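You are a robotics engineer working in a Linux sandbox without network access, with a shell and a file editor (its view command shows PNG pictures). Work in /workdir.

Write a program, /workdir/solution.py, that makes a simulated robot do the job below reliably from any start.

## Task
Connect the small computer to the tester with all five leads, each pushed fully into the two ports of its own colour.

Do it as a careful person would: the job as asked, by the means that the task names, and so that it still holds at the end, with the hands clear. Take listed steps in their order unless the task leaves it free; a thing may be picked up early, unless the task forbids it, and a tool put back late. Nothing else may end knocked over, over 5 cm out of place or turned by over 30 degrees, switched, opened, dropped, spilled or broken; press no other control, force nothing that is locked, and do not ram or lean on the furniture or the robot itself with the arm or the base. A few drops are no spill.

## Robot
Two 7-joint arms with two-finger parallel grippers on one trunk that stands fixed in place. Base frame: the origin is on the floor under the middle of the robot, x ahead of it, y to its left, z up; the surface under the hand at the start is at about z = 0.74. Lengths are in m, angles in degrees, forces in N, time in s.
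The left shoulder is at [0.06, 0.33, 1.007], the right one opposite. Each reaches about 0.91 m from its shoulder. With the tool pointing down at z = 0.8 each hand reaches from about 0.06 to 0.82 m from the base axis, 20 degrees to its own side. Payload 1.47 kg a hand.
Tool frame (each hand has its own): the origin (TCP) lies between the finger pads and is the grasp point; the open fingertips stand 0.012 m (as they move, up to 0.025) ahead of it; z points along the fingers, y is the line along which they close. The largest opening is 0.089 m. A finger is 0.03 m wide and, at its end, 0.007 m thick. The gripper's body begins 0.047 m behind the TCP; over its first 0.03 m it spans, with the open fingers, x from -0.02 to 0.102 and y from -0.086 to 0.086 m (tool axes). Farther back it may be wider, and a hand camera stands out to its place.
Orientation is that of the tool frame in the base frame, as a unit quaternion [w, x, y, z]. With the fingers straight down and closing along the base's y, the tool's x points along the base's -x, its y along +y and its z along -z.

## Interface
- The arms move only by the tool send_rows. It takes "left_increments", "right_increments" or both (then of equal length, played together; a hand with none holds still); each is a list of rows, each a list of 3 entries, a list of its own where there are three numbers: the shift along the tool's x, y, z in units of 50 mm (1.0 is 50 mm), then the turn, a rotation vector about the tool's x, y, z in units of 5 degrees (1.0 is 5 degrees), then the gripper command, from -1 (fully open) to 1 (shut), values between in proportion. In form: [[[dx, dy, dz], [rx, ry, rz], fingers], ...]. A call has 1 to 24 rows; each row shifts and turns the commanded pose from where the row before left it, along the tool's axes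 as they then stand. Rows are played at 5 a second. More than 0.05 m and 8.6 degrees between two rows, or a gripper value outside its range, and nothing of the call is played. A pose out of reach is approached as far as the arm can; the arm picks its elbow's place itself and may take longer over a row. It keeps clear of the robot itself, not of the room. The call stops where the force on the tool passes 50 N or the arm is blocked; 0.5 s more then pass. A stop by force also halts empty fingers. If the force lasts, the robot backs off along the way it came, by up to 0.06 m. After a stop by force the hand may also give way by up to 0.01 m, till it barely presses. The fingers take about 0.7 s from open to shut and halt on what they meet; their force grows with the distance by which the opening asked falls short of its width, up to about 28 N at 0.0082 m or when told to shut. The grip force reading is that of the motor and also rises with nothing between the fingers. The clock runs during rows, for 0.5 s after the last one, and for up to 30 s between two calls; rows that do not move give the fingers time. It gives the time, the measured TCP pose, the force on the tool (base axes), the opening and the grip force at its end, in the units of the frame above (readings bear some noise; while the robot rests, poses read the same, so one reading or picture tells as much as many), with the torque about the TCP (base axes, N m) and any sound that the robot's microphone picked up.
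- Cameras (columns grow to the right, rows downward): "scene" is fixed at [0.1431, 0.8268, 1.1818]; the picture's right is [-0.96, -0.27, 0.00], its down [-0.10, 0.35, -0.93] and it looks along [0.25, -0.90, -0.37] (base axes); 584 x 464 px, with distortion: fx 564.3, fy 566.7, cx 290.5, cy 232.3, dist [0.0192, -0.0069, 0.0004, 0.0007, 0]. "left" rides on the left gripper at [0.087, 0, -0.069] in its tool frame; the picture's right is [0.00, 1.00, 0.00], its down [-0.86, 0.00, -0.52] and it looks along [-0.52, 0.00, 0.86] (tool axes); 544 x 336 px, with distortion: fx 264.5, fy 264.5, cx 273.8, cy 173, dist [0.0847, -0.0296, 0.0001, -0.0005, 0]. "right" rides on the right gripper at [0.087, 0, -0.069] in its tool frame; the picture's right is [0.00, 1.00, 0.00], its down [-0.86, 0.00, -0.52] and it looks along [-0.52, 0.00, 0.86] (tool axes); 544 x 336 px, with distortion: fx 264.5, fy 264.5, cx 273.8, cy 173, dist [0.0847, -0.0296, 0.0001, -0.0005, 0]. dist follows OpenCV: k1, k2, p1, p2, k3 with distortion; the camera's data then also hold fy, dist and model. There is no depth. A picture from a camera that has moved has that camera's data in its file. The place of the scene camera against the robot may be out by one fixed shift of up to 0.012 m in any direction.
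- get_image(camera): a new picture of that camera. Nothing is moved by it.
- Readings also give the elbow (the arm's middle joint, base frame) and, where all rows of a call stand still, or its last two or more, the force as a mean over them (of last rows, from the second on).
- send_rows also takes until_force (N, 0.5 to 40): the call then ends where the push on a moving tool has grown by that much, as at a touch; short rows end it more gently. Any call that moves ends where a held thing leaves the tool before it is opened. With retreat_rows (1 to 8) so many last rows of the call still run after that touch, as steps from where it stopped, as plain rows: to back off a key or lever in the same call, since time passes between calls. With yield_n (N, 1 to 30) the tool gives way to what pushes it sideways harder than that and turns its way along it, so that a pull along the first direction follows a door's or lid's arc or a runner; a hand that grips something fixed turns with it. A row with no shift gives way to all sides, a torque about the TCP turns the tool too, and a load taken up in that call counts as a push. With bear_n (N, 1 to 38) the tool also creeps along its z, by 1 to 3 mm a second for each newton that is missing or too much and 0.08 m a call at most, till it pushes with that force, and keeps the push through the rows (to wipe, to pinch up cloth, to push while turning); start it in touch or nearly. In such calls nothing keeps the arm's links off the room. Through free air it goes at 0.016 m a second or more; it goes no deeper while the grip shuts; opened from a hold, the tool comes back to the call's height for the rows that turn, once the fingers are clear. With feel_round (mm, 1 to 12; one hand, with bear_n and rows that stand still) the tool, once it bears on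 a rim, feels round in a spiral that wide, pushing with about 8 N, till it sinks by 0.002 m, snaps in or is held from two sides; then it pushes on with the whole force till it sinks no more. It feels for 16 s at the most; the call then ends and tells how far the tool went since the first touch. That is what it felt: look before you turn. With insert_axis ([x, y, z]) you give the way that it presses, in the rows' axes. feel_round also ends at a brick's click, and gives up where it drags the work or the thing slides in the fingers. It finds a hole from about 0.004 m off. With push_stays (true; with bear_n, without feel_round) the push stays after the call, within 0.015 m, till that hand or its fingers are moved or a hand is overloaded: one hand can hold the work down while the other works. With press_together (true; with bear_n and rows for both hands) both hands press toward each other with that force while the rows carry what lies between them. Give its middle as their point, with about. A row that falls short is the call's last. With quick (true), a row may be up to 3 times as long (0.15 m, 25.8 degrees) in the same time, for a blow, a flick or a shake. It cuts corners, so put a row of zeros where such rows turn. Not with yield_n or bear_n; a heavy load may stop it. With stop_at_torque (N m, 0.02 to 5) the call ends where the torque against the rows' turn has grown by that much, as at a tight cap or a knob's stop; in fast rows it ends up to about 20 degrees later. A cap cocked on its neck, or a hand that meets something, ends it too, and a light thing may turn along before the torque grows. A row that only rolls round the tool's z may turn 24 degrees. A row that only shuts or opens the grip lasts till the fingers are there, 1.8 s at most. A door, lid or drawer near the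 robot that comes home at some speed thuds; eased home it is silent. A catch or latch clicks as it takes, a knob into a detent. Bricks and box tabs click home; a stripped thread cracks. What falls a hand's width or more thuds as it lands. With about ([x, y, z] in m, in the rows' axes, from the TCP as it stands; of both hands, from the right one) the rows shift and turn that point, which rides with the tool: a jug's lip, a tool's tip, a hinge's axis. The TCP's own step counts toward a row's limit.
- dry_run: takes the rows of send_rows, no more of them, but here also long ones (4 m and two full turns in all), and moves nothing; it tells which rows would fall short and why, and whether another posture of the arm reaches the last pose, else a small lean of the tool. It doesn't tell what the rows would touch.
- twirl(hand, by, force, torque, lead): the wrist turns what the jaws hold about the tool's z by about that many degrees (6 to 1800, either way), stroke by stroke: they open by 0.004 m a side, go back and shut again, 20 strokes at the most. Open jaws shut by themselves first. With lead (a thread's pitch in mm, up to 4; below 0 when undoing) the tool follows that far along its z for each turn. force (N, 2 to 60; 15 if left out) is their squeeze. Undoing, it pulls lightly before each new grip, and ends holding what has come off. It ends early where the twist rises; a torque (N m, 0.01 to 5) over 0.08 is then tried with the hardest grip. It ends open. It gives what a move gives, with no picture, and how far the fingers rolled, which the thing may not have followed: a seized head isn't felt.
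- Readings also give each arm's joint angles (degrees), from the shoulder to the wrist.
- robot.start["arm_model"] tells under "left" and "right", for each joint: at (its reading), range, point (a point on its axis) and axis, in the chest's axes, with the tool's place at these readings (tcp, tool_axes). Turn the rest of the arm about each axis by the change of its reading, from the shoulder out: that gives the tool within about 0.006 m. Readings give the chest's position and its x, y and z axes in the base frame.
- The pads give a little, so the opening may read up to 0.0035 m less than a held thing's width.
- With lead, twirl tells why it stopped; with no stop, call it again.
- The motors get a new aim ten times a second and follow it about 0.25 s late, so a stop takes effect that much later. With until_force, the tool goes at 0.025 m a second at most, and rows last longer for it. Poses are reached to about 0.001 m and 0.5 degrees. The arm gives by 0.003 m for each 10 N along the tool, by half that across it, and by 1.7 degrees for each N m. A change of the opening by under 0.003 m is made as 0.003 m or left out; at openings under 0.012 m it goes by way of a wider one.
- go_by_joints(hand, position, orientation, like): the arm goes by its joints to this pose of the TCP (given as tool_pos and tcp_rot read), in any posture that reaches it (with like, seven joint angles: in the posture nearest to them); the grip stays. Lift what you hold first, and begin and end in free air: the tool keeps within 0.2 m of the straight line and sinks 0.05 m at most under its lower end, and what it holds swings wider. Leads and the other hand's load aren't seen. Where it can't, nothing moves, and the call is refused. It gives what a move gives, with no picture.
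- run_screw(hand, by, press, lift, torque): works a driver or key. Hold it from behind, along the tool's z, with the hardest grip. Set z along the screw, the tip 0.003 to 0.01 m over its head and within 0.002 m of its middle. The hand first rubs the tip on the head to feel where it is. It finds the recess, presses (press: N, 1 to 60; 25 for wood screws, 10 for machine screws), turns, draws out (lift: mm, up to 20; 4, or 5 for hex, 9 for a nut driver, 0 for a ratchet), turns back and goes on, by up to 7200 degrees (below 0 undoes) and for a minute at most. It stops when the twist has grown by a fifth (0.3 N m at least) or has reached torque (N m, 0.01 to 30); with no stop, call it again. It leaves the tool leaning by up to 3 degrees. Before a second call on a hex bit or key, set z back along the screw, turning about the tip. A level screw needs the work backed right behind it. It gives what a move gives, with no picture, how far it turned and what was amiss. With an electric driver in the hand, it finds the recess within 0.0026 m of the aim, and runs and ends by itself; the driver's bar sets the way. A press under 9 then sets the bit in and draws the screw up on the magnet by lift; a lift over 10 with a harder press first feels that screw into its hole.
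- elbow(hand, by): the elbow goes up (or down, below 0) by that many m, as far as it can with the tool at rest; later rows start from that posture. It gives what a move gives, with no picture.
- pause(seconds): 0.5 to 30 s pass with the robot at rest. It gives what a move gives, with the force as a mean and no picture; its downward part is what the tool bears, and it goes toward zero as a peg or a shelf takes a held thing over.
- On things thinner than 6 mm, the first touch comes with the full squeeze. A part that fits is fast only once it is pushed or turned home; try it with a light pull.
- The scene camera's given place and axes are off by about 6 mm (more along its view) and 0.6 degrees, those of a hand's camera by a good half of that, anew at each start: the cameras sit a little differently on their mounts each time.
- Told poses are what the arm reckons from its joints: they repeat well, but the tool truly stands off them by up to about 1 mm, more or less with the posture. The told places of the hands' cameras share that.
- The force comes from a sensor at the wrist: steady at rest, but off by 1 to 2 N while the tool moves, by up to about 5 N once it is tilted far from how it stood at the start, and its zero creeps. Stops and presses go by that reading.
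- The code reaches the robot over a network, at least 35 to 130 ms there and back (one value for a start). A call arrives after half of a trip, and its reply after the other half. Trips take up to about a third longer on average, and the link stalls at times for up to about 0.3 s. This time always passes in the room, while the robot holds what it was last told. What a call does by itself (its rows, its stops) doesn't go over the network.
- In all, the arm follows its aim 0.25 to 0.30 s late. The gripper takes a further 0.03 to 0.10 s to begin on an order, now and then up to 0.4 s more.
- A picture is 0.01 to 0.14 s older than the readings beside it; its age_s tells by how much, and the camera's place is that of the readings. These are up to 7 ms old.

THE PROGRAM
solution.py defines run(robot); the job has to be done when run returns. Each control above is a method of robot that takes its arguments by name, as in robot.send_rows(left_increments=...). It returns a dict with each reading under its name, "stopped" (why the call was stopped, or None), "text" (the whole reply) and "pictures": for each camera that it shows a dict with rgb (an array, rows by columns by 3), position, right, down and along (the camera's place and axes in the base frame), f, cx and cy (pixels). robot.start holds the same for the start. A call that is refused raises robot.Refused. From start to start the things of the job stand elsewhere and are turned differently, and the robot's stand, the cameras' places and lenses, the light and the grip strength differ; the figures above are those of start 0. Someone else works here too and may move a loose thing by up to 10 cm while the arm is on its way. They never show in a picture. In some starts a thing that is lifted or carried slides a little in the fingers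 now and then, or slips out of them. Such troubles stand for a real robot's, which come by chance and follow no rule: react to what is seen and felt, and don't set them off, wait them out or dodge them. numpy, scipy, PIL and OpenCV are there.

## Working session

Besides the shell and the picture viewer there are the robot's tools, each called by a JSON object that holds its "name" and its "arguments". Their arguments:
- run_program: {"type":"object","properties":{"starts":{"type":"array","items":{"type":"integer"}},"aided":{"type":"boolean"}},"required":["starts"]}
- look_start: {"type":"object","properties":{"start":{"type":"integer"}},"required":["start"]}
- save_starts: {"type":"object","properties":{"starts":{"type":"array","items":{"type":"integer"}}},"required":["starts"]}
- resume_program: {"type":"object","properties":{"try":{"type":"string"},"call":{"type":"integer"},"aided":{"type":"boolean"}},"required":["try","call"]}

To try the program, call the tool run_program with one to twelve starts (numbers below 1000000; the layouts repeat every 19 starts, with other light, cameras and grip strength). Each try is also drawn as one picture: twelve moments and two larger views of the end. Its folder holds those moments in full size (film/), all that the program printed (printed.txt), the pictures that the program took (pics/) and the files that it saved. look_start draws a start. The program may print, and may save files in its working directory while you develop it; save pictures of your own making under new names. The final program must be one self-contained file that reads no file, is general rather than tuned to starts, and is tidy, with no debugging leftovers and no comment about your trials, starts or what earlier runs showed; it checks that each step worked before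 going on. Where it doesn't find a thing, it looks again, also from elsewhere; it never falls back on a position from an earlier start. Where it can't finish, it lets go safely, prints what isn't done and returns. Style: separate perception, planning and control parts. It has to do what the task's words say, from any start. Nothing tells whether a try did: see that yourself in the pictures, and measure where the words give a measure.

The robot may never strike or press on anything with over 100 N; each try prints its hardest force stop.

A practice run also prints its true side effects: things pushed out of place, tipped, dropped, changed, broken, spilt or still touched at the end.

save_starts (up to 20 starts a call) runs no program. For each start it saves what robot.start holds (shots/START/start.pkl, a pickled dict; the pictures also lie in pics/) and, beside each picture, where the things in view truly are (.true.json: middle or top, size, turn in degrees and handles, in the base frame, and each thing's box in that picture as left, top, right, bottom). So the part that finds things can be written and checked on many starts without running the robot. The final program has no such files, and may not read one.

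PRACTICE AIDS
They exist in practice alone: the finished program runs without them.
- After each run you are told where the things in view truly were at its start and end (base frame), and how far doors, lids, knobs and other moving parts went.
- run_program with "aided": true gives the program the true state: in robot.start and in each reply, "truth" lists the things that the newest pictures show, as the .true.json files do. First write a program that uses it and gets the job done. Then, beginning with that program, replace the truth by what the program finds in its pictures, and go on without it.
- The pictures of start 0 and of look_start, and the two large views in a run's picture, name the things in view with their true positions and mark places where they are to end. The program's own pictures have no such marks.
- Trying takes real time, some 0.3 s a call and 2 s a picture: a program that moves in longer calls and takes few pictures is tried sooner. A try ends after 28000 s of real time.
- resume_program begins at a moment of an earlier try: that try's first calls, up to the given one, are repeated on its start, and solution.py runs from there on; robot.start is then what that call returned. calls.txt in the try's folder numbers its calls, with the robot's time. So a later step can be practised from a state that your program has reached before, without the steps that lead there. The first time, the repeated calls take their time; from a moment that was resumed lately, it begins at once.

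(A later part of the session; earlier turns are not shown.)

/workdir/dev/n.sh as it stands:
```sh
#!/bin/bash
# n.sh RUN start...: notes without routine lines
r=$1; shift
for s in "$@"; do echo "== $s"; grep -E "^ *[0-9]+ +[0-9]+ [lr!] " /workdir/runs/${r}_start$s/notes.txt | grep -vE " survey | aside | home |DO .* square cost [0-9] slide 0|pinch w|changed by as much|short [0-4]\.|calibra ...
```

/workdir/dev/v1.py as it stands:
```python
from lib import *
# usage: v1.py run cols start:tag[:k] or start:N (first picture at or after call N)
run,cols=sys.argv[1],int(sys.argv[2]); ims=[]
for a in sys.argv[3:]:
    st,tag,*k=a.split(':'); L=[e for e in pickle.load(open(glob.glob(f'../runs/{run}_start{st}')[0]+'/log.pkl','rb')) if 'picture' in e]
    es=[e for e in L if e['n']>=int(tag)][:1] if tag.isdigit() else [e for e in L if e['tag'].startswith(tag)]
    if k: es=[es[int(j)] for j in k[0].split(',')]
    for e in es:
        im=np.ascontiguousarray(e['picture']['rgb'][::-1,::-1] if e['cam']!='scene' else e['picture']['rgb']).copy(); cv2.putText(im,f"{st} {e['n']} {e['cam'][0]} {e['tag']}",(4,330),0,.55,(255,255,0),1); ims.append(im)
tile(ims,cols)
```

```bash
cd /workdir; cat src/h_job.py
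```

```text
class Worker:
    """One arm with the device on its side. The other arm keeps out of its way, or lends a hand."""

    MAX_STEPS, MAX_TRIES = 25, 6

    def __init__(self, arm, other_arm, panel, panels):
        self.arm, self.other_arm, self.side = arm, other_arm, arm.side
        self.panel, self.panels = panel, panels
        self.tried = {colour: [] for colour in COLOURS}
        self.tries, self.misses = Counter(), Counter()
        self.views, self.plugs, self.false_spots = [], [], []

    # ---- The job, step by step -----------------------------------------------

    def repeat(self, step, limit):
        """Do a step again and again while it finds work. Returns how often it did."""
        self.other_arm.park()
        for count in range(limit):
            if self.arm.is_wound_up:
                self.arm.unwind()
            try:
                if not step():
                    return count
            except Setback as setback:
                print(setback)
                self.let_go()
        return limit

    def calibrate(self):
        """Measure the camera's mount and the panel's place together. Tells whether to do it again."""
        self.arm.robot.tag = "cal"  #DEV
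        views = [self.arm.look_from(pose, MAX_OPENING)
                 for pose in calibration_poses(self.panel, self.side)]
        mount, place, share = fit_mount(views, self.panel)
        note(self, f"calibrated {share:.2f}")  #DEV
        if share < 0.45:
            self.check_panel()
            return True
        self.arm.mount, self.panel.place = mount, on_table(place)
        views[0].camera = views[0].mounted(mount)
        self.panel.height = case_height(views[0], self.panel)
        return False

    def free_a_cord(self):
        """Peel a cord out from under the device. Tells whether there was one."""
        for view, plug in self.survey([c for c in COLOURS if c not in self.panel.seated]):
            if is_caught(plug, self.panel):
                clutter = clutter_map(view, plug)
                grasps = [*pinches(view, clutter, plug)]
                grasps += [replace(grasp, cost=grasp.cost + 70)
                           for grasp in square_grasps(view, clutter, plug)]
                grasp = cheapest(grasps, self.side, self.panels, self.tried[plug.colour])
                if grasp:
                    self.peel(grasp)
                    return True
        return False

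    def connect_a_plug(self):
        """Check the ports and take one step toward filling them. Tells whether there was work."""
        hanging = self.check_panel()
        waiting = [colour for colour in self.panel.colours[::self.side]
                   if colour not in self.panel.seated and self.tries[colour] < self.MAX_TRIES]
        if not waiting:
            return False
        for colour in waiting:
            if colour in hanging:
                self.tries[colour] += 2
                self.press_home(colour, hanging[colour])
                return True
        options = [best_grasp(view, plug, self.side, self.panels, self.tried[plug.colour])
                   for view, plug in self.survey(waiting)]
        grasps = [grasp for grasp in options if grasp]
        note(self, "survey", len(self.views), [f"{p.colour[0]}{p.score:.1f}" + (f"{g.style[:2]}{g.cost:.0f}" if g else "NO") for p, g in zip(self.plugs, options)])  #DEV
        buried = [plug for plug, grasp in zip(self.plugs, options)
                  if not grasp and plug.score > SURE_SCORE and self.tries[plug.colour] < 4]
        if buried or not grasps:
            colour = buried[0].colour if buried else min(waiting, key=self.tries.__getitem__)
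            self.tries[colour] += 2
            self.tug(colour)
            return True
        grasp = next_grasp(grasps, self.panel, self.side)
        self.tries[grasp.plug.colour] += 1
        self.handle(grasp)
        return True

    def handle(self, grasp):
        """Seat a plug if it can be held squarely; otherwise make it lie better."""
        colour = grasp.plug.colour
        if grasp.style == "square":
            grasp = self.look_closer(grasp)
        note(self, "DO", colour, grasp.style, f"cost {grasp.cost:.0f} slide {np.linalg.norm(grasp.slide) / MM:.0f} at", np.round(grasp.plug.middle[:2] / MM), round(grasp.plug.pose.heading / DEG))  #DEV
        self.reach(grasp)
        if grasp.style == "pinch":
            self.move_aside(grasp.plug, self.grip(grasp))
        elif grasp.style == "square":
            held = self.square_up(colour, self.grip(grasp))
            self.seat(colour, held)
            if self.arm.holds_something:
                self.tried[colour] = []
                self.move_aside(grasp.plug, held)
        self.let_go()

    # ---- Looking -------------------------------------------------------------

    def check_panel(self):
        """See where the panel stands and that its plugs are still in.

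        After a plug was heard to pop out, their depths are measured as well.
        Returns how far each plug that only hangs in its port stands out of it.
        """
        if self.arm.heard_pop or self.other_arm.heard_pop:
            self.arm.heard_pop = self.other_arm.heard_pop = False
            for panel in self.panels:
                panel.doubted |= panel.seated
        panel, readings = self.panel, []
        limits = {colour: SEATED_GAP if colour in panel.doubted else np.inf
                  for colour in panel.seated | panel.doubted}
        for pose in inspection_poses(panel, self.side) + panel_search_poses(self.side):
            self.arm.robot.tag = "inspect"  #DEV
            view = self.arm.look_from(pose, MAX_OPENING)
            place = track_panel(view, panel, 2 * PANEL_EDGES)
            if place is not None:
                if np.linalg.norm(place[:2] - panel.place[:2]) > 2.5 * MM: note(self, "panel moved", (place - panel.place) * [1e3, 1e3, 1e3, 57.3])  #DEV
                panel.place = place
                readings.append([port_gap(view, panel, colour) for colour in COLOURS])
                gaps = dict(zip(COLOURS, np.median(readings, axis=0)))
                out = {colour for colour, limit in limits.items() if gaps[colour] >= limit}
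                if not out or len(readings) == 3:
                    break
                note(self, "odd gaps", np.array(readings[-1]) / MM, panel.seated)  #DEV
        if not readings:
            raise Setback(f"the {self.arm.hand} hand does not see its panel")
        panel.seated = set(limits) - out
        panel.doubted = {colour for colour in out if np.isfinite(gaps[colour])}
        return {colour: gaps[colour] for colour in panel.doubted}

    def survey(self, colours):
        """Look over the mat. Returns a view and a plug for each of the colours that is found."""
        best, self.views = {}, []
        for pose in survey_poses(self.panel, self.side):
            self.arm.robot.tag = "over"  #DEV
            view = self.arm.look_from(pose, 0.0)
            self.views.append(view)
            for plug in find_plugs(view, self.panels, colours):
                doubted = any(np.linalg.norm(plug.middle - spot) < 15 * MM for spot in self.false_spots)
                own = sidedness(plug, self.side, self.panels)
                rank = plug.score - 0.2 * doubted - 0.3 * (own < 0)
                if own > -0.12 and (plug.colour not in best or rank > best[plug.colour][0]):
                    best[plug.colour] = rank, view, plug
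            sure = sum(rank > SURE_SCORE for rank, _, _ in best.values())
            if sure == len(colours) and len(self.views) > 1:
                break
        sightings = [best[colour][1:] for colour in colours if colour in best]
        self.plugs = [plug for _, plug in sightings]
        for plug in self.plugs:
            plug.cord = trace_cord(self.views, plug, self.panels)
        return sightings

    def look_closer(self, grasp):
        """Measure a plug from just above it and plan the square grasp anew."""
        plug, tried = grasp.plug, self.tried[grasp.plug.colour]
        self.arm.robot.tag = "close " + plug.colour  #DEV
        view = self.arm.look_from(close_look_pose(grasp.tool, grasp.opening, self.panels),
                                  grasp.opening)
        yaws = plug.pose.heading + np.r_[-20:21:10, 160:201:20] * DEG
        found = locate_on_mat(view, plug.colour, plug.middle, yaws, 12 * MM,
                              hidden_mask(view, self.panels))
        if found.score < LIKELY_SCORE:
            self.false_spots.append(plug.middle)
            tried.append(grasp)
            raise Setback(f"the {plug.colour} plug is not where it was seen")
        found.cord = plug.cord
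        closer = cheapest(square_grasps(view, clutter_map(view, found), found), self.side,
                          self.panels, tried)
        if closer is None:
            tried.append(grasp)
            raise Setback(f"there is no room for the hand at the {plug.colour} plug")
        return closer

    def sight_port(self, colour):
        self.arm.robot.tag = "AB " + colour  #DEV
        place = track_panel(self.arm.look(), self.panel, PANEL_EDGES)
        if place is not None and np.linalg.norm(place[:2] - self.panel.place[:2]) > 2.5 * MM: note(self, "panel moved", (place - self.panel.place) * [1e3, 1e3, 1e3, 57.3])  #DEV
        if place is not None:
            self.panel.place = place
        else: note(self, "panel unseen")  #DEV
        return self.panel.port(colour)

    # ---- Handling leads on the mat -------------------------------------------

    def reach(self, grasp):
        """Land the fingers on the mat and slide them to where the grasp ends."""
        arm, above = self.arm, grasp.landing.advanced(z=-0.07)
        self.tried[grasp.plug.colour].append(grasp)
        if grasp.style == "square" and abs(wrap(arm.aim.heading - above.heading)) < 30 * DEG:
            arm.set_opening(grasp.opening)
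            arm.move(above)
        else:
            arm.opening = grasp.opening
            arm.fly(above)
        short = arm.lower(grasp.landing)
        if short > 2 * MM: note(self, f"short {short / MM:.1f}")  #DEV
        if short > 5 * MM:
            raise Setback(f"something is in the way at the {grasp.plug.colour} plug")
        if grasp.slide.any():
            self.drag(arm.aim.shifted(grasp.slide), force=8)

    def drag(self, *waypoints, force=5):
        """Move a lead along, giving up if it is held back."""
        self.arm.move(*waypoints, speed=0.06, until_force=force)

    def grip(self, grasp):
        """Shut the fingers on a lead. Returns the plug's pose in the tool frame."""
        arm, plug = self.arm, grasp.plug
        arm.set_opening(0.0)
        if grasp.style == "pinch": note(self, f"pinch w {arm.width / MM:.1f}")  #DEV
        if not arm.holds_something:
            raise Setback(f"the fingers missed the {plug.colour} lead")
        if grasp.style == "square":
            return centred_in_hand(arm.pose, plug)
        return arm.pose.inverse() @ plug.pose

    def carry(self, end, held):
        arm, width = self.arm, self.arm.width
        self.drag(*carrying_way(arm.aim, end, self.side, held, self.panels))
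        if arm.width < width - 1.5 * MM:
            raise Setback("the lead slipped out of the fingers")

    def move_aside(self, plug, held):
        """Bring a held plug over a clear place near where it lay."""
        others = [other for other in self.plugs if other.colour != plug.colour]
        place = clear_place(self.views, plug, held, others, self.side, self.panels)
        note(self, "aside", np.round((place.p - plug.pose.p)[:2] / MM))  #DEV
        self.carry((place @ held.inverse()).shifted(UP * (PORT_HEIGHT + 5 * MM)), held)

    def tug(self, colour):
        """Draw a plug that is out of sight or out of reach into the open by its cord."""
        found = find_stretches(self.views, colour, self.panels)
        if not found:
            raise Setback(f"the {colour} lead is not seen")
        far_port = self.panels[self.side > 0].port(colour).p
        far_end = max((middle for middle, _ in found), key=lambda p: np.linalg.norm(p - far_port))
        plug = next((plug for plug in self.plugs if plug.colour == colour),
                    Plug(colour, lying_pose(far_end, 0.0)))
        grasp = cheapest(tugs(self.views, plug, found, self.side), self.side, self.panels,
                         self.tried[colour])
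        if grasp is None:
            raise Setback(f"there is no room for the hand at the {colour} lead")
        note(self, "TUG", colour, f"cost {grasp.cost:.0f}", np.round(grasp.tool.p[:2] / MM), np.round(plug.middle[:2] / MM))  #DEV
        self.reach(grasp)
        held = self.grip(grasp)
        self.carry(tug_end(self.arm.aim, plug, self.panels), held)
        self.let_go()

    def square_up(self, colour, held):
        """See to it that a plug lies flat between the fingers. Returns its pose in them."""
        kind, width = KINDS[colour], self.arm.width
        if kind.fits(width) and (kind.is_round or self.misses[colour] % 2 == 0):
            return held
        note(self, "ROLLED", colour, f"{width / MM:.1f}")  #DEV
        self.arm.robot.tag = "bad " + colour; self.arm.look()  #DEV
        if not kind.is_round and kind.height - MM < width < kind.diagonal + MM:
            if not kind.fits(width):
                held = held.advanced(z=axis_rise(kind, width))
            held = self.turn_in_hand(colour, held)
            if kind.fits(self.arm.width):
                return held
        raise Setback(f"the fingers do not hold the {colour} plug squarely")

    def turn_in_hand(self, colour, held):
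        """Hold a plug up, and let the other hand roll it by its tip while the fingers are open.

        A twisted cord would roll it back at once if this were done on the mat.
        Returns the plug's pose in the tool frame.
        """
        arm, helper, kind = self.arm, self.other_arm, KINDS[colour]
        meeting, wide = meeting_pose(self.panels, colour, self.side), kind.diagonal + 5 * MM
        upright = Pose(meeting.p - 20 * MM * UP, tool_axes(meeting.heading, GRASP_TILT))
        self.carry(upright, held)
        self.drag(meeting, force=8)
        plug, quarter = arm.pose @ held, helper.side * 90 * DEG
        note(self, "meeting", arm.joints)  #DEV
        try:
            helper.opening = wide
            helper.fly(tip_pose(plug, quarter).advanced(z=-40 * MM))
            self.arm.robot.tag = "tip"; helper.look()  #DEV
            if helper.lower(tip_pose(plug, quarter)) > 3 * MM:
                raise Setback(f"the other hand does not get at the {colour} plug")
            for roll in (quarter, 0.0):
                helper.set_opening(wide)
                helper.move(tip_pose(plug, roll))
                before = helper.pose
                helper.set_opening(0.0)
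                across = before.R[:, 1]
                plug = plug.shifted(2.5 * across * ((helper.pose.p - before.p) @ across))
                note(self, "felt", f"{helper.width / MM:.1f}", (helper.pose.p - before.p) @ before.R / MM)  #DEV
            for _ in range(4):
                helper.move(tip_pose(plug, 0.0))
                helper.set_opening(0.0)
                if not helper.holds_something:
                    raise Setback(f"the other hand missed the {colour} plug")
                body_width = arm.width
                arm.set_opening(wide)
                helper.settle()
                roll = helper.side * roll_needed(kind, body_width, helper.width)
                helper.move(*(tip_pose(plug, share * roll) for share in np.linspace(0, 1, 13)))
                arm.set_opening(0.0)
                tipw = helper.width  #DEV
                helper.set_opening(wide)
                arm.settle()
                note(self, "turned", f"{roll / DEG:.0f} tip {tipw / MM:.1f} -> {arm.width / MM:.1f}")  #DEV
                self.arm.robot.tag = "turned"; arm.look()  #DEV
                if kind.fits(arm.width):
                    break
            return centred_in_hand(arm.pose, Plug(colour, plug))
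        finally:
            arm.set_opening(0.0)
            helper.set_opening(wide)
            helper.travel((helper.aim.advanced(z=-50 * MM), 0.08))
            helper.park()
            arm.travel((upright, 0.06))

    def let_go(self):
        """Set down whatever the fingers hold, and rise with them empty."""
        arm = self.arm
        for _ in range(3):
            if arm.holds_something:
                floor = setting_down(arm.aim, arm.width + 8 * MM, self.panels)
                arm.travel((raised(floor, arm.aim.p[2]), 0.025), until_force=9)
                arm.travel((Pose(arm.aim.p * [1, 1, 0] + floor.p * UP, arm.aim.R), 0.025), until_force=4)
                roomy = hand_clearance(arm.aim, arm.width + 20 * MM, self.panels) > 0
                arm.set_opening(arm.width + (20 if roomy else 8) * MM)
            arm.rise()
            if not arm.holds_something:
                return
            note(self, "still holding")  #DEV

    def peel(self, grasp):
        """Pull a caught cord out, while the other hand tips the device up off it."""
        arm, helper, plug = self.arm, self.other_arm, grasp.plug
        note(self, "PEEL", plug.colour, grasp.style, f"cost {grasp.cost:.0f}", np.round(plug.middle[:2] / MM))  #DEV
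        self.reach(grasp)
        held, inward, touch = self.grip(grasp), self.panel.pose.R[:, 0], tipping_pose(self.panel)
        arm.zero()  #DEV
        try:
            helper.opening = 0.0
            helper.fly(touch.shifted(-18 * MM * inward))
            helper.zero()
            helper.travel((touch.shifted(12 * MM * inward), 0.025), until_force=5)
            touch = helper.pose
            helper.tip_up(inward)
            note(self, "bears", helper.load, (helper.pose.p - touch.p) / MM)  #DEV
            way = peeling_way(arm.aim, self.panel, self.side)
            arm.travel(*((pose, 0.025) for pose in way), until_force=12)
            note(self, "pulled", arm.load, helper.load, (helper.pose.p - touch.p) / MM)  #DEV
        finally:
            helper.travel((touch.shifted(-3 * MM * inward), 0.01),
                          (touch.shifted(-20 * MM * inward), 0.05))
            helper.park()
        self.tried[plug.colour] = []
        if arm.holds_something:
            self.move_aside(replace(plug, pose=lying_pose(
                plug.middle + (arm.aim.p - grasp.tool.p) * [1, 1, 0], plug.pose.heading)), held)
        self.let_go()

    # ---- Plugging in ---------------------------------------------------------

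    def seat(self, colour, held):
        """Bring a held plug to its port and push it in."""
        arm, kind, port = self.arm, KINDS[colour], self.panel.port(colour)
        for gap, above in ((80 * MM, 40 * MM), (38 * MM, 0.0)):
            self.carry(before_port(port, kind, held, gap, above), held)
            port = self.sight_port(colour)
        arm.move(before_port(port, kind, held, 22 * MM), speed=0.05)
        home, inward = port @ held.inverse(), port.R[:, 0]
        arm.zero()
        arm.travel((before_port(port, kind, held, 3 * MM), 0.025),
                   (home.shifted(-inward * 6 * MM), 0.012), until_force=8)
        if self.misses[colour] % 3 == 2:
            arm.feel_for_hole(inward)
        self.push_in(colour, held)

    def press_home(self, colour, gap):
        """Take hold of a plug that hangs in its port and push it the rest of the way."""
        arm, kind = self.arm, KINDS[colour]
        note(self, "PRESS", colour, gap / MM)  #DEV
        lying = Plug(colour, lying_pose([0.0, 0.0, TABLE_Z + kind.height / 2], 0.0))
        held = square_pose(lying, kind.width).inverse() @ lying.pose
        tool = self.panel.port(colour).advanced(x=-min(gap, 6 * MM)) @ held.inverse()
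        arm.opening = kind.width + 8 * MM
        arm.fly(tool.advanced(z=-40 * MM))
        if arm.lower(tool) > 3 * MM:
            raise Setback(f"something is in the way at the {colour} port")
        arm.zero()
        arm.set_opening(0.0)
        if not arm.holds_something:
            self.panel.doubted.discard(colour)
            raise Setback(f"the {colour} port is empty")
        self.push_in(colour, held)
        self.let_go()

    def push_in(self, colour, held):
        """Push a held plug on and let go of it. One that misses its port stays in the fingers."""
        arm, kind, port = self.arm, KINDS[colour], self.panel.port(colour)
        inward = port.R[:, 0]
        for attempt in range(3):
            arm.push(port)
            note(self, "home" if arm.heard_snap else "STUCK", np.round(port.R.T @ (arm.pose.p - (port @ held.inverse()).p) / MM, 1), np.round(port.R.T @ arm.load))  #DEV
            arm.ease_off()
            missing = (port.p - (arm.pose @ held).p) @ inward
            if arm.heard_snap or attempt == 2 or not 2 * MM < missing < kind.tip_length - 3 * MM:
                break
            arm.set_opening(kind.width + 4 * MM)  # lets a wedged plug line up with its port
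            arm.set_opening(0.0)
        self.panel.doubted.discard(colour)
        if arm.heard_snap:
            self.panel.seated.add(colour)
        else:
            self.misses[colour] += 1
            if not arm.holds_fast(inward):
                back = arm.aim.shifted(-(kind.tip_length + 25 * MM) * inward)
                if not arm.travel((back, 0.025), until_force=8):
                    return
                arm.ease_off()
            note(self, "HANGS")  #DEV
            self.panel.doubted.add(colour)
        arm.set_opening(kind.width + 7 * MM)
        arm.travel((arm.aim.shifted(-6 * MM * inward), 0.04))


def find_devices(arms):
    """Look round until both panels are found. Returns them from left to right."""
    panels = []

    def search(view):
        for panel in find_panels(view):
            place, agreeing = fit_panel(view, panel, 5 * MM)
            known = any(np.linalg.norm(place[:2] - other.place[:2]) < 0.15 for other in panels)
            if agreeing > 35 and not known:
                panels.append(replace(panel, place=place))

    for arm in arms:
        search(arm.first_view)
        if arm.is_wound_up:
            arm.unwind()
    for poses in zip(*(panel_search_poses(arm.side) for arm in arms)):
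        for arm, pose in zip(arms, poses):
            if len(panels) < 2:
                arm.robot.tag = "search"  #DEV
                search(arm.look_from(pose, MAX_OPENING))
    return sorted(panels[:2], key=lambda panel: -panel.place[1])


def run(robot):
    left, right = Arm(robot, "left"), Arm(robot, "right")
    panels = find_devices([left, right])
    if len(panels) < 2:
        print("Not done: the two port panels were not found, so no lead is connected.")
        return
    workers = [Worker(left, right, panels[0], panels), Worker(right, left, panels[1], panels)]
    for worker in workers:
        worker.repeat(worker.calibrate, 3)
    robot.log.append(dict(tag="state", panels=[(p.place.copy(), p.colours, p.height) for p in panels], mounts=[left.mount, right.mount]))  #DEV
    for _ in range(4):
        for worker in reversed(workers):
            worker.tries.clear()
            if len(worker.panel.seated) < len(COLOURS):
                worker.repeat(worker.free_a_cord, 4)
        if not sum(worker.repeat(worker.connect_a_plug, Worker.MAX_STEPS) for worker in workers):
            break
    left.park()
    right.park()
    missing = [f"{colour} at the {'tester' if panel.height == TESTER_HEIGHT else 'computer'}"
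               for panel in panels for colour in COLOURS if colour not in panel.seated]
    print(f"Not plugged in: {', '.join(missing)}." if missing else "All five leads are connected.")
```

```bash
cd /workdir; cat src/g_arm.py; cat src/a_head.py
```

```text
# ==============================================================================
# Control
# ==============================================================================

class Setback(Exception):
    """A step did not work out; the job goes on from a safe posture."""


class Arm:
    """One arm with its gripper and its camera. aim is the pose that it was last told."""

    def __init__(self, robot, hand):
        self.robot, self.hand, self.side = robot, hand, SIDE[hand]
        self.mount = np.zeros(6)
        self.opening = MAX_OPENING
        self.reading_offset = np.zeros(3)
        self.heard_pop = self.heard_snap = False
        self._read(robot.start)
        self.tare = self.wrench
        self.first_view = self._view(robot.start)

    def _read(self, reply):
        w, x, y, z = reply[f"{self.hand}_tcp_rot"]
        self.pose = Pose(np.array(reply[f"{self.hand}_tool_pos"]) + self.reading_offset,
                         Rotation.from_quat([x, y, z, w]).as_matrix())
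        self.wrench = np.r_[reply[f"{self.hand}_force"], reply[f"{self.hand}_torque"]]
        self.width = reply[f"{self.hand}_width"]
        self.joints = list(reply[f"{self.hand}_joint angles"])
        self.text = reply["text"]
        sounds = "".join(line for line in self.text.splitlines() if line.startswith("heard"))
        self.heard_pop |= "pop" in sounds
        self.heard_snap |= "snap" in sounds

    def _view(self, reply):
        """A picture tells the tool's pose more finely than the readings do."""
        view = View(reply["pictures"][self.hand], self.mount, self.width)
        self.reading_offset = self.reading_offset + view.tool.p - self.pose.p
        self.aim = self.pose = view.tool
        return view

    def _send(self, poses, **options):
        """Play one row for each pose. Returns why the last one was not reached, if it was not."""
        fingers = float(np.clip(1 - 2 * self.opening / MAX_OPENING, -1, 1))
        rows = []
        for before, after in zip([self.aim] + poses, poses):
            step = before.inverse() @ after
            spin = Rotation.from_matrix(step.R).as_rotvec()
            rows.append([np.round(step.p / 0.05, 6).tolist(),
                         np.round(spin / (5 * DEG), 6).tolist(), fingers])
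        try:
            reply = self.robot.send_rows(**{f"{self.hand}_increments": rows}, **options)
        except self.robot.Refused as refusal:
            return f"refused: {refusal}"
        self._read(reply)
        strained = "out of reach" in self.text
        short = not is_near(self.pose, poses[-1], 4 * MM, 7 * DEG)
        stopped = reply["stopped"] or ("out of reach" if strained and short else None)
        self.aim = self.pose if stopped or strained or "bear_n" in options else poses[-1]
        return stopped

    @property
    def holds_something(self):
        return self.opening == 0 and self.width > 1 * MM

    @property
    def load(self):
        """The force on the hand, counted from the last call of `zero`."""
        return (self.wrench - self.tare)[:3]

    def moment_about(self, point):
        return (self.wrench - self.tare)[3:] + np.cross(self.pose.p - point, self.load)

    def zero(self):
        """Start to feel and listen afresh."""
        self.tare, self.heard_snap = self.wrench, False

    def look(self):
        return self._view(self.robot.get_image(camera=self.hand))

    def set_opening(self, opening):
        if opening != self.opening:
            self.opening = opening
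            self._send([self.aim])

    def settle(self):
        """Stand still for a moment and take new readings."""
        self._send([self.aim])

    def travel(self, *legs, **options):
        """Follow legs, each a pose and a speed. Returns why the arm stopped early, if it did."""
        poses = [self.aim]
        for end, speed in legs:
            if not np.allclose(np.c_[poses[-1].p, poses[-1].R], np.c_[end.p, end.R], atol=2e-4):
                poses += between(poses[-1], end, self.side, speed * ROW_TIME)
        poses = poses[1:] + poses[1:][-1:]
        for first in range(0, len(poses), 24):
            stopped = self._send(poses[first:first + 24], **options)
            if stopped:
                return stopped
        return None

    def move(self, *waypoints, speed=0.22, **options):
        """Pass through waypoints on a way that has to be free."""
        stopped = self.travel(*((pose, speed) for pose in waypoints), **options)
        if stopped:
            raise Setback(f"the {self.hand} arm fell short: {stopped}")

    def fly(self, pose):
        """Go to a pose, crossing above everything on the table."""
        self.move(*way_over(self.aim, pose))

    def fly_near(self, pose):
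        """Fly as near to a pose as the arm can get, if need be from another posture."""
        for last_try in (False, True):
            self.travel(*((waypoint, 0.22) for waypoint in way_over(self.aim, pose)))
            if last_try or is_near(self.pose, pose, 0.12, 30 * DEG):
                return
            self.unwind()

    def look_from(self, pose, opening):
        self.opening = opening
        self.fly_near(pose)
        return self.look()

    def park(self):
        self.fly_near(parking_pose(self.side))

    def lower(self, pose, start=20 * MM):
        """Come down on a pose along the fingers, gently. Returns how far short a touch ended it."""
        self.move(pose.advanced(z=-start))
        self.travel((pose.advanced(z=-6 * MM), 0.025), (pose, 0.01), until_force=4)
        return (pose.p - self.aim.p) @ pose.R[:, 2]

    def rise(self):
        """Draw the fingers back, go up to the safe height and shut them."""
        if self.aim.p[2] < SAFE_Z - 30 * MM:
            back = self.aim.advanced(z=-30 * MM)
            self.travel((back, 0.06), (raised(back, SAFE_Z), 0.12))
        self.set_opening(0.0)

    def push(self, port):
        """Push a plug into a port in small steps until a snap is heard.

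        The hand yields to side forces and moments, so that the plug does not wedge. It
        gives up at a force that would shove the device away, or if it is led aside.
        """
        start, wanted, hard_steps = self.pose.p, self.pose.R, 0
        for _ in range(30):
            snapped, force = self.heard_snap, port.R.T @ self.load
            hard_steps += -force[0] > 18
            led_aside = np.linalg.norm((port.R.T @ (self.pose.p - start))[1:]) > 4 * MM
            if not snapped and (-force[0] > 22 or hard_steps > 3 or led_aside):
                return
            moment = port.R.T @ self.moment_about(port.p) * [0, 1, 1]
            give = port.R @ (moment - np.clip(moment, -0.04, 0.04)) * 8 * DEG
            wanted = Rotation.from_rotvec(give).as_matrix() @ wanted
            step = (port.R @ [1.2, 0.15 * force[1], 0.25 * force[2]] * MM
                    + np.cross(give, self.pose.p - port.p))
            if self._send([Pose(self.aim.p + step, wanted @ self.pose.R.T @ self.aim.R)] * 2) or snapped:
                return

    def tip_up(self, inward):
        """Push in and up on a device's face until it gives way by a few millimetres."""
        start = self.pose.p
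        for _ in range(14):
            if (self.pose.p - start) @ inward > 4.5 * MM or self.load @ inward < -18:
                return
            rise = 1.6 if (self.pose.p - start) @ UP < 14 * MM else 0.0
            self.travel((self.aim.shifted((1.5 * inward + rise * UP) * MM), 0.02))

    def holds_fast(self, inward):
        """Try a held plug with a light pull. The hand goes back to it if it does not give."""
        start = self.aim
        self.travel((start.shifted(-5 * MM * inward), 0.01))
        fast = self.load @ inward > 5
        if fast:
            self.travel((start, 0.02))
        return fast

    def feel_for_hole(self, direction):
        self._send([self.aim] * 4, bear_n=10, feel_round=4,
                   insert_axis=(self.aim.R.T @ direction).tolist())

    def ease_off(self):
        """Take the load off the arm, so that it does not spring when the fingers open."""
        self.travel((self.pose, 0.04))
        if np.linalg.norm(self.load) > 3:
            self.travel((self.aim.shifted(self.load * 0.35 * MM), 0.04))

    @property
    def is_wound_up(self):
        return self.joints[6] > 100 or abs(self.joints[0]) > 100 or abs(self.joints[2]) > 90

    def unwind(self):
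        """Go to the parking pose by the joints, into an easy posture."""
        parking = parking_pose(self.side)
        self.travel((raised(self.aim, parking.p[2]), 0.22))
        x, y, z, w = Rotation.from_matrix(parking.R).as_quat()
        try:
            self._read(self.robot.go_by_joints(hand=self.hand, position=parking.p.tolist(),
                                               orientation=[w, x, y, z], like=EASY_JOINTS))
        except self.robot.Refused:
            return
        self.aim = self.pose

"""Connect the small computer to the tester with five coloured leads.

Each hand serves the device on its own side. Over and over it looks down at the
mat, picks the loose plug that is best placed, measures the plug in its fingers
and the port on the panel, and presses the plug home. A plug that cannot be
taken squarely is first moved to a clear spot. At the end every port is checked.

The file has four parts: facts and geometry, perception, planning, control.
"""
from collections import Counter
from dataclasses import dataclass, field, replace
from functools import lru_cache

import cv2
import numpy as np
from scipy.optimize import least_squares, linear_sum_assignment
from scipy.spatial.transform import Rotation

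# ==============================================================================
# Facts and geometry (metres and radians)
# ==============================================================================

MM = 1e-3
DEG = np.pi / 180
UP = np.array([0.0, 0.0, 1.0])
SIDE = {"left": 1, "right": -1}

TABLE_Z = 0.74
PORT_HEIGHT = 40 * MM
PORT_PITCH = 43 * MM
PATCH_WIDTH, PATCH_HEIGHT = 32.6 * MM, 26.8 * MM
CASE_WIDTH, CASE_DEPTH = 0.25, 0.18
TESTER_HEIGHT, COMPUTER_HEIGHT = 0.122, 0.080

BODY_LENGTH = 28 * MM
BOOT_LENGTH = 9 * MM
CORD_LENGTH = 0.44

MAX_OPENING = 0.0888
FINGER_REACH = 25.2 * MM
FINGER_HALF_WIDTH = 15 * MM
FINGER_THICKNESS = 7 * MM
FINGER_STEP = np.array([7.5, 10.2]) * MM  # a finger gets this much thicker, this far from its end
PAD_END, PAD_HALF_WIDTH = 11.3 * MM, 14.5 * MM
CAMERA_TILT = 31.14 * DEG
SHOULDER_X, SHOULDER_Y = 0.06, 0.33
WRIST_MIDDLE = 140 * DEG  # the hand's outward yaw in the middle of the wrist's range
EASY_JOINTS = [20, -15, 0, 115, 0, 80, -130]
ROW_TIME = 0.2


@dataclass(frozen=True)
class PlugKind:
    """The sizes of a plug: its coloured body, its metal tip and its cord."""

    width: float
    height: float
    tip_length: float
    tip_width: float
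    tip_height: float
    cord: float
    is_round: bool

    @property
    def diagonal(self):
        return self.width if self.is_round else np.hypot(self.width, self.height)

    def fits(self, gripped_width):
        """Whether the fingers lie flat on the body's two sides, as they must for plugging in."""
        return -0.5 * MM < gripped_width - self.width < (1.2 if self.is_round else 0.6) * MM


KINDS = {
    "red": PlugKind(11.6 * MM, 11.6 * MM, 10 * MM, 5.5 * MM, 5.5 * MM, 4.5 * MM, True),
    "yellow": PlugKind(14.5 * MM, 13 * MM, 13 * MM, 11.7 * MM, 8 * MM, 5 * MM, False),
    "green": PlugKind(10.6 * MM, 10.6 * MM, 14 * MM, 3.5 * MM, 3.5 * MM, 3.5 * MM, True),
    "blue": PlugKind(20 * MM, 10 * MM, 9 * MM, 14 * MM, 4.5 * MM, 4.5 * MM, False),
    "white": PlugKind(15.8 * MM, 9 * MM, 9 * MM, 12 * MM, 4.5 * MM, 4 * MM, False),
}
COLOURS = tuple(KINDS)


@dataclass(frozen=True, eq=False)
class Pose:
    """A frame: its origin, and its axes as the columns of a matrix."""

    p: np.ndarray
    R: np.ndarray

    def __matmul__(self, other):
        return Pose(self.p + self.R @ other.p, self.R @ other.R)

    def inverse(self):
        return Pose(-self.R.T @ self.p, self.R.T)

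    def apply(self, points):
        return np.asarray(points) @ self.R.T + self.p

    def shifted(self, offset):
        """The same frame, moved by an offset given in the base frame."""
        return Pose(self.p + offset, self.R)

    def advanced(self, x=0.0, y=0.0, z=0.0):
        """The same frame, moved along its own axes."""
        return Pose(self.apply([x, y, z]), self.R)

    @property
    def heading(self):
        """The yaw of the frame, taken from its y axis."""
        return np.arctan2(-self.R[0, 1], self.R[1, 1])


def turn(yaw=0.0, pitch=0.0, roll=0.0):
    """Axes with x pointing along yaw and raised by pitch, rolled about x."""
    cy, sy, cp, sp = np.cos(yaw), np.sin(yaw), np.cos(pitch), np.sin(pitch)
    cr, sr = np.cos(roll), np.sin(roll)
    return (np.array([[cy, -sy, 0], [sy, cy, 0], [0, 0, 1]])
            @ np.array([[cp, 0, -sp], [0, 1, 0], [sp, 0, cp]])
            @ np.array([[1, 0, 0], [0, cr, -sr], [0, sr, cr]]))


def tool_axes(yaw=0.0, tilt=0.0, lean=0.0):
    """Fingers down with the camera behind them, tilted forward and leant sideways."""
    return turn(yaw, 0.0, lean) @ turn(0.0, tilt) @ np.diag([-1.0, 1.0, -1.0])


CAMERA_IN_TOOL = Pose(np.array([86.6, 0.0, -68.85]) * MM, turn(0.0, CAMERA_TILT) @ turn(90 * DEG))


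def is_near(pose, other, distance, angle):
    off = pose.inverse() @ other
    return np.linalg.norm(off.p) <= distance and Rotation.from_matrix(off.R).magnitude() <= angle


def wrap(angle, middle=0.0):
    return (angle - middle + np.pi) % (2 * np.pi) - np.pi + middle


def ramp(value, zero, one):
    return np.clip((value - zero) / (one - zero), 0.0, 1.0)


def grid(*axes):
    """All combinations of the given coordinates, one per row."""
    return np.stack(np.meshgrid(*axes, indexing="ij"), -1).reshape(-1, len(axes))


def box_corners(low, high):
    return grid(*zip(low, high))


def finger_solids(opening):
    """The convex parts of both fingers and their links, as corners in the tool frame."""
    drawn_in = 12 * (opening / MAX_OPENING) ** 2
    parts = [box_corners([-15, 0, -12], [15, 7, 25]), box_corners([-12, 6, -20], [12, 14, 15]),
             np.r_[grid([-14, 14], [0, 17], [-16]), grid([-9, 9], [-4, 53], [-38])],
             box_corners([-9, 0, -62], [9, 53, -38])]
    return [(part + [0, opening / 2 / MM, -drawn_in]) * [MM, side * MM, MM]
            for part in parts for side in (1, -1)]


@dataclass
class Panel:
    """A device's port panel. Its frame sits on the middle port, x pointing in."""

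    place: np.ndarray  # x, y, z, yaw
    colours: tuple  # from the robot's right to its left
    height: float
    seated: set = field(default_factory=set)
    doubted: set = field(default_factory=set)  # plugs that may have been drawn part way out

    @property
    def pose(self):
        return Pose(self.place[:3], turn(self.place[3]))

    def port(self, colour):
        return self.pose.advanced(y=(self.colours.index(colour) - 2) * PORT_PITCH)

    def case(self):
        """The low and high corners of the device in the panel's frame."""
        return (np.array([0.0, -CASE_WIDTH / 2, -PORT_HEIGHT]),
                np.array([CASE_DEPTH, CASE_WIDTH / 2, self.height - PORT_HEIGHT]))


@dataclass
class Plug:
    """A plug. Its frame sits in the middle of the body's front, x toward the tip."""

    colour: str
    pose: Pose
    score: float = 1.0
    cord: np.ndarray = None  # points along its cord as far as it was seen

    @property
    def kind(self):
        return KINDS[self.colour]

    @property
    def middle(self):
        return self.pose.apply([-BODY_LENGTH / 2, 0.0, 0.0])
```

```bash
cd /workdir/dev; X="odd gaps" W=100 ./n.sh 024 42 51
```

```text
== 42
29 l green rake 93 slide 53 [540 168] 86;40 l red rake 91 slide 49 [550 72] 65;123 l yellow square 21 slide 12 [476 96] 95;158 l red square 42 slide 54 [502 89] 78;229 r red square 22 [488 -300] -92;268 r blue square 52 [413 -223] -95;305 r green rake 85 slide 52 [515 -323] -92;356 r yellow rake 113 slide 85 [562 -335] -75;367 r yellow pinch 114 [543 -326] -50;370 r short 6;370 ! something is in the way the yellow plug;411 r yellow rake 131 slide 92 [543 -326] -50;414 r short 8;414 ! something is in the way the yellow plug;421 r yellow rake 168 slide 81 [543 -326] -53;430 r panel moved [-20 29 0 -10];434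 r yellow pinch 138 [502 -303] -46;437 r short 7;437 ! something is in the way the yellow plug;445 r yellow rake 168 slide 70 [502 -303] -46;504 ! All five leads are connected.;
== 51
22 r PEEL yellow pinch 90 [550 -353];39 r bears [-15 6 -4] [4 0 6];41 r pulled [-0 0 -0] [-15 6 -4] [4 0 6];185 l red square 10 [382 226] 77;299 r yellow square 26 slide 18 [384 -299] -89;304 r ROLLED yellow 19;308 r meeting [41, 1, 0, 147, -157, 40, -12];313 r felt 0 [0 -0 -1];316 r felt 11 [0 -0 -0];322 r turned 0 tip 11 -> 19;325 ! ['heard: thud'];329 r turned 0 tip 11 -> 14;355 r STUCK [1 0 -0 ] [-22 -1 3];374 r red rake 85 slide 73 [481 -12] 78;392 r red rake 110 slide 66 [464 -8] 88;410 r red pinch 110 [453 -8] 94;433 r red square 26 [424 69] 88;461 r STUCK [7 3 0] [-18 1 3];473 r panel moved [2 2 0 -1];521 r ROLLED yellow 14;525 r meeting [8, 1, 34, 147, -156, 40, -13];530 r felt 8 [-0 -0 0];533 r felt 11 [0 0 0];539 r turned 0 tip 11 -> 14;574 r blue square 33 slide 36 [405 -172] -114;599 r STUCK [-5 0 -1] [-22 -1 0];620 ! .lower(grasp.landing) | File "solution.py", line 1385, in lower | self.travel((pose.advanced(z;
```

```bash
cd /workdir/dev; grep -E "^ *[0-9]+ +[0-9]+ [lr!] " ../runs/024_start42/notes.txt | awk '$1>=300' | cut -c1-170; python v1.py 024 3 42:352 42:354 42:364 42:409 42:419 42:430 42:432 42:443 42:455
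```

```text
 305  470 r survey 5 ['y1.0ra111', 'w1.1sq0', 'g1.1ra85']
 305  470 r DO green rake cost 85 slide 52 at [ 515. -323.] -92
 309  482 ! the right arm fell short: stopped in row 5 (right hand): the force on the tool changed by as much as was asked; the commanded pose now lies on the row's line,
 320  502 r survey 4 ['y0.9ra111', 'w1.1sq0', 'g1.1sq0']
 322  507 r DO green square cost 0 slide 0 at [ 477. -317.] -114
 343  538 r home [0.  0.7 0.3] [-11.  -0.  -1.]
 356  556 r survey 2 ['y0.9ra113', 'w1.1sq0']
 356  556 r DO yellow rake cost 113 slide 85 at [ 562. -335.] -75
 367  579 r survey 2 ['y1.1pi114', 'w1.1sq0']
 367  579 r DO yellow pinch cost 114 slide 0 at [ 543. -326.] -50
 370  586 r short 6.5
 370  586 ! something is in the way at the yellow plug
 378  597 r survey 2 ['y1.1ra128', 'w1.1sq0']
 380  600 r DO white square cost 0 slide 0 at [ 397. -399.] -86
 400  633 r home [-0.8  0.4  0.3] [-12.  -1.   1.]
 411  646 r survey 2 ['y1.1ra131']
 411  646 r DO yellow rake cost 131 slide 92 at [ 543. -326.] -50
 414  652 r short 8.5
 414  652 ! something is in the way at the yellow plug
 421  663 r survey 2 ['y1.1ra168']
 421  663 r DO yellow rake cost 168 slide 81 at [ 543. -326.] -53
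 425  674 ! the right arm fell short: stopped in row 8 (right hand): the force on the tool changed by as much as was asked; the commanded pose now lies on the row's line,
 430  684 r panel moved [-20.49  29.78   0.   -10.99]
 434  691 r survey 2 ['y1.1pi138']
 434  691 r DO yellow pinch cost 138 slide 0 at [ 502. -303.] -46
 437  698 r short 7.7
 437  698 ! something is in the way at the yellow plug
 445  708 r survey 2 ['y1.1ra168']
 445  708 r DO yellow rake cost 168 slide 70 at [ 502. -303.] -46
 466  747 r survey 2 ['y1.1sq0']
 468  751 r DO yellow square cost 0 slide 0 at [ 418. -348.] -92
 490  787 r home [-0.7 -0.2  0.2] [-14.   1.   0.]
 504  807 ! All five leads are connected.
```

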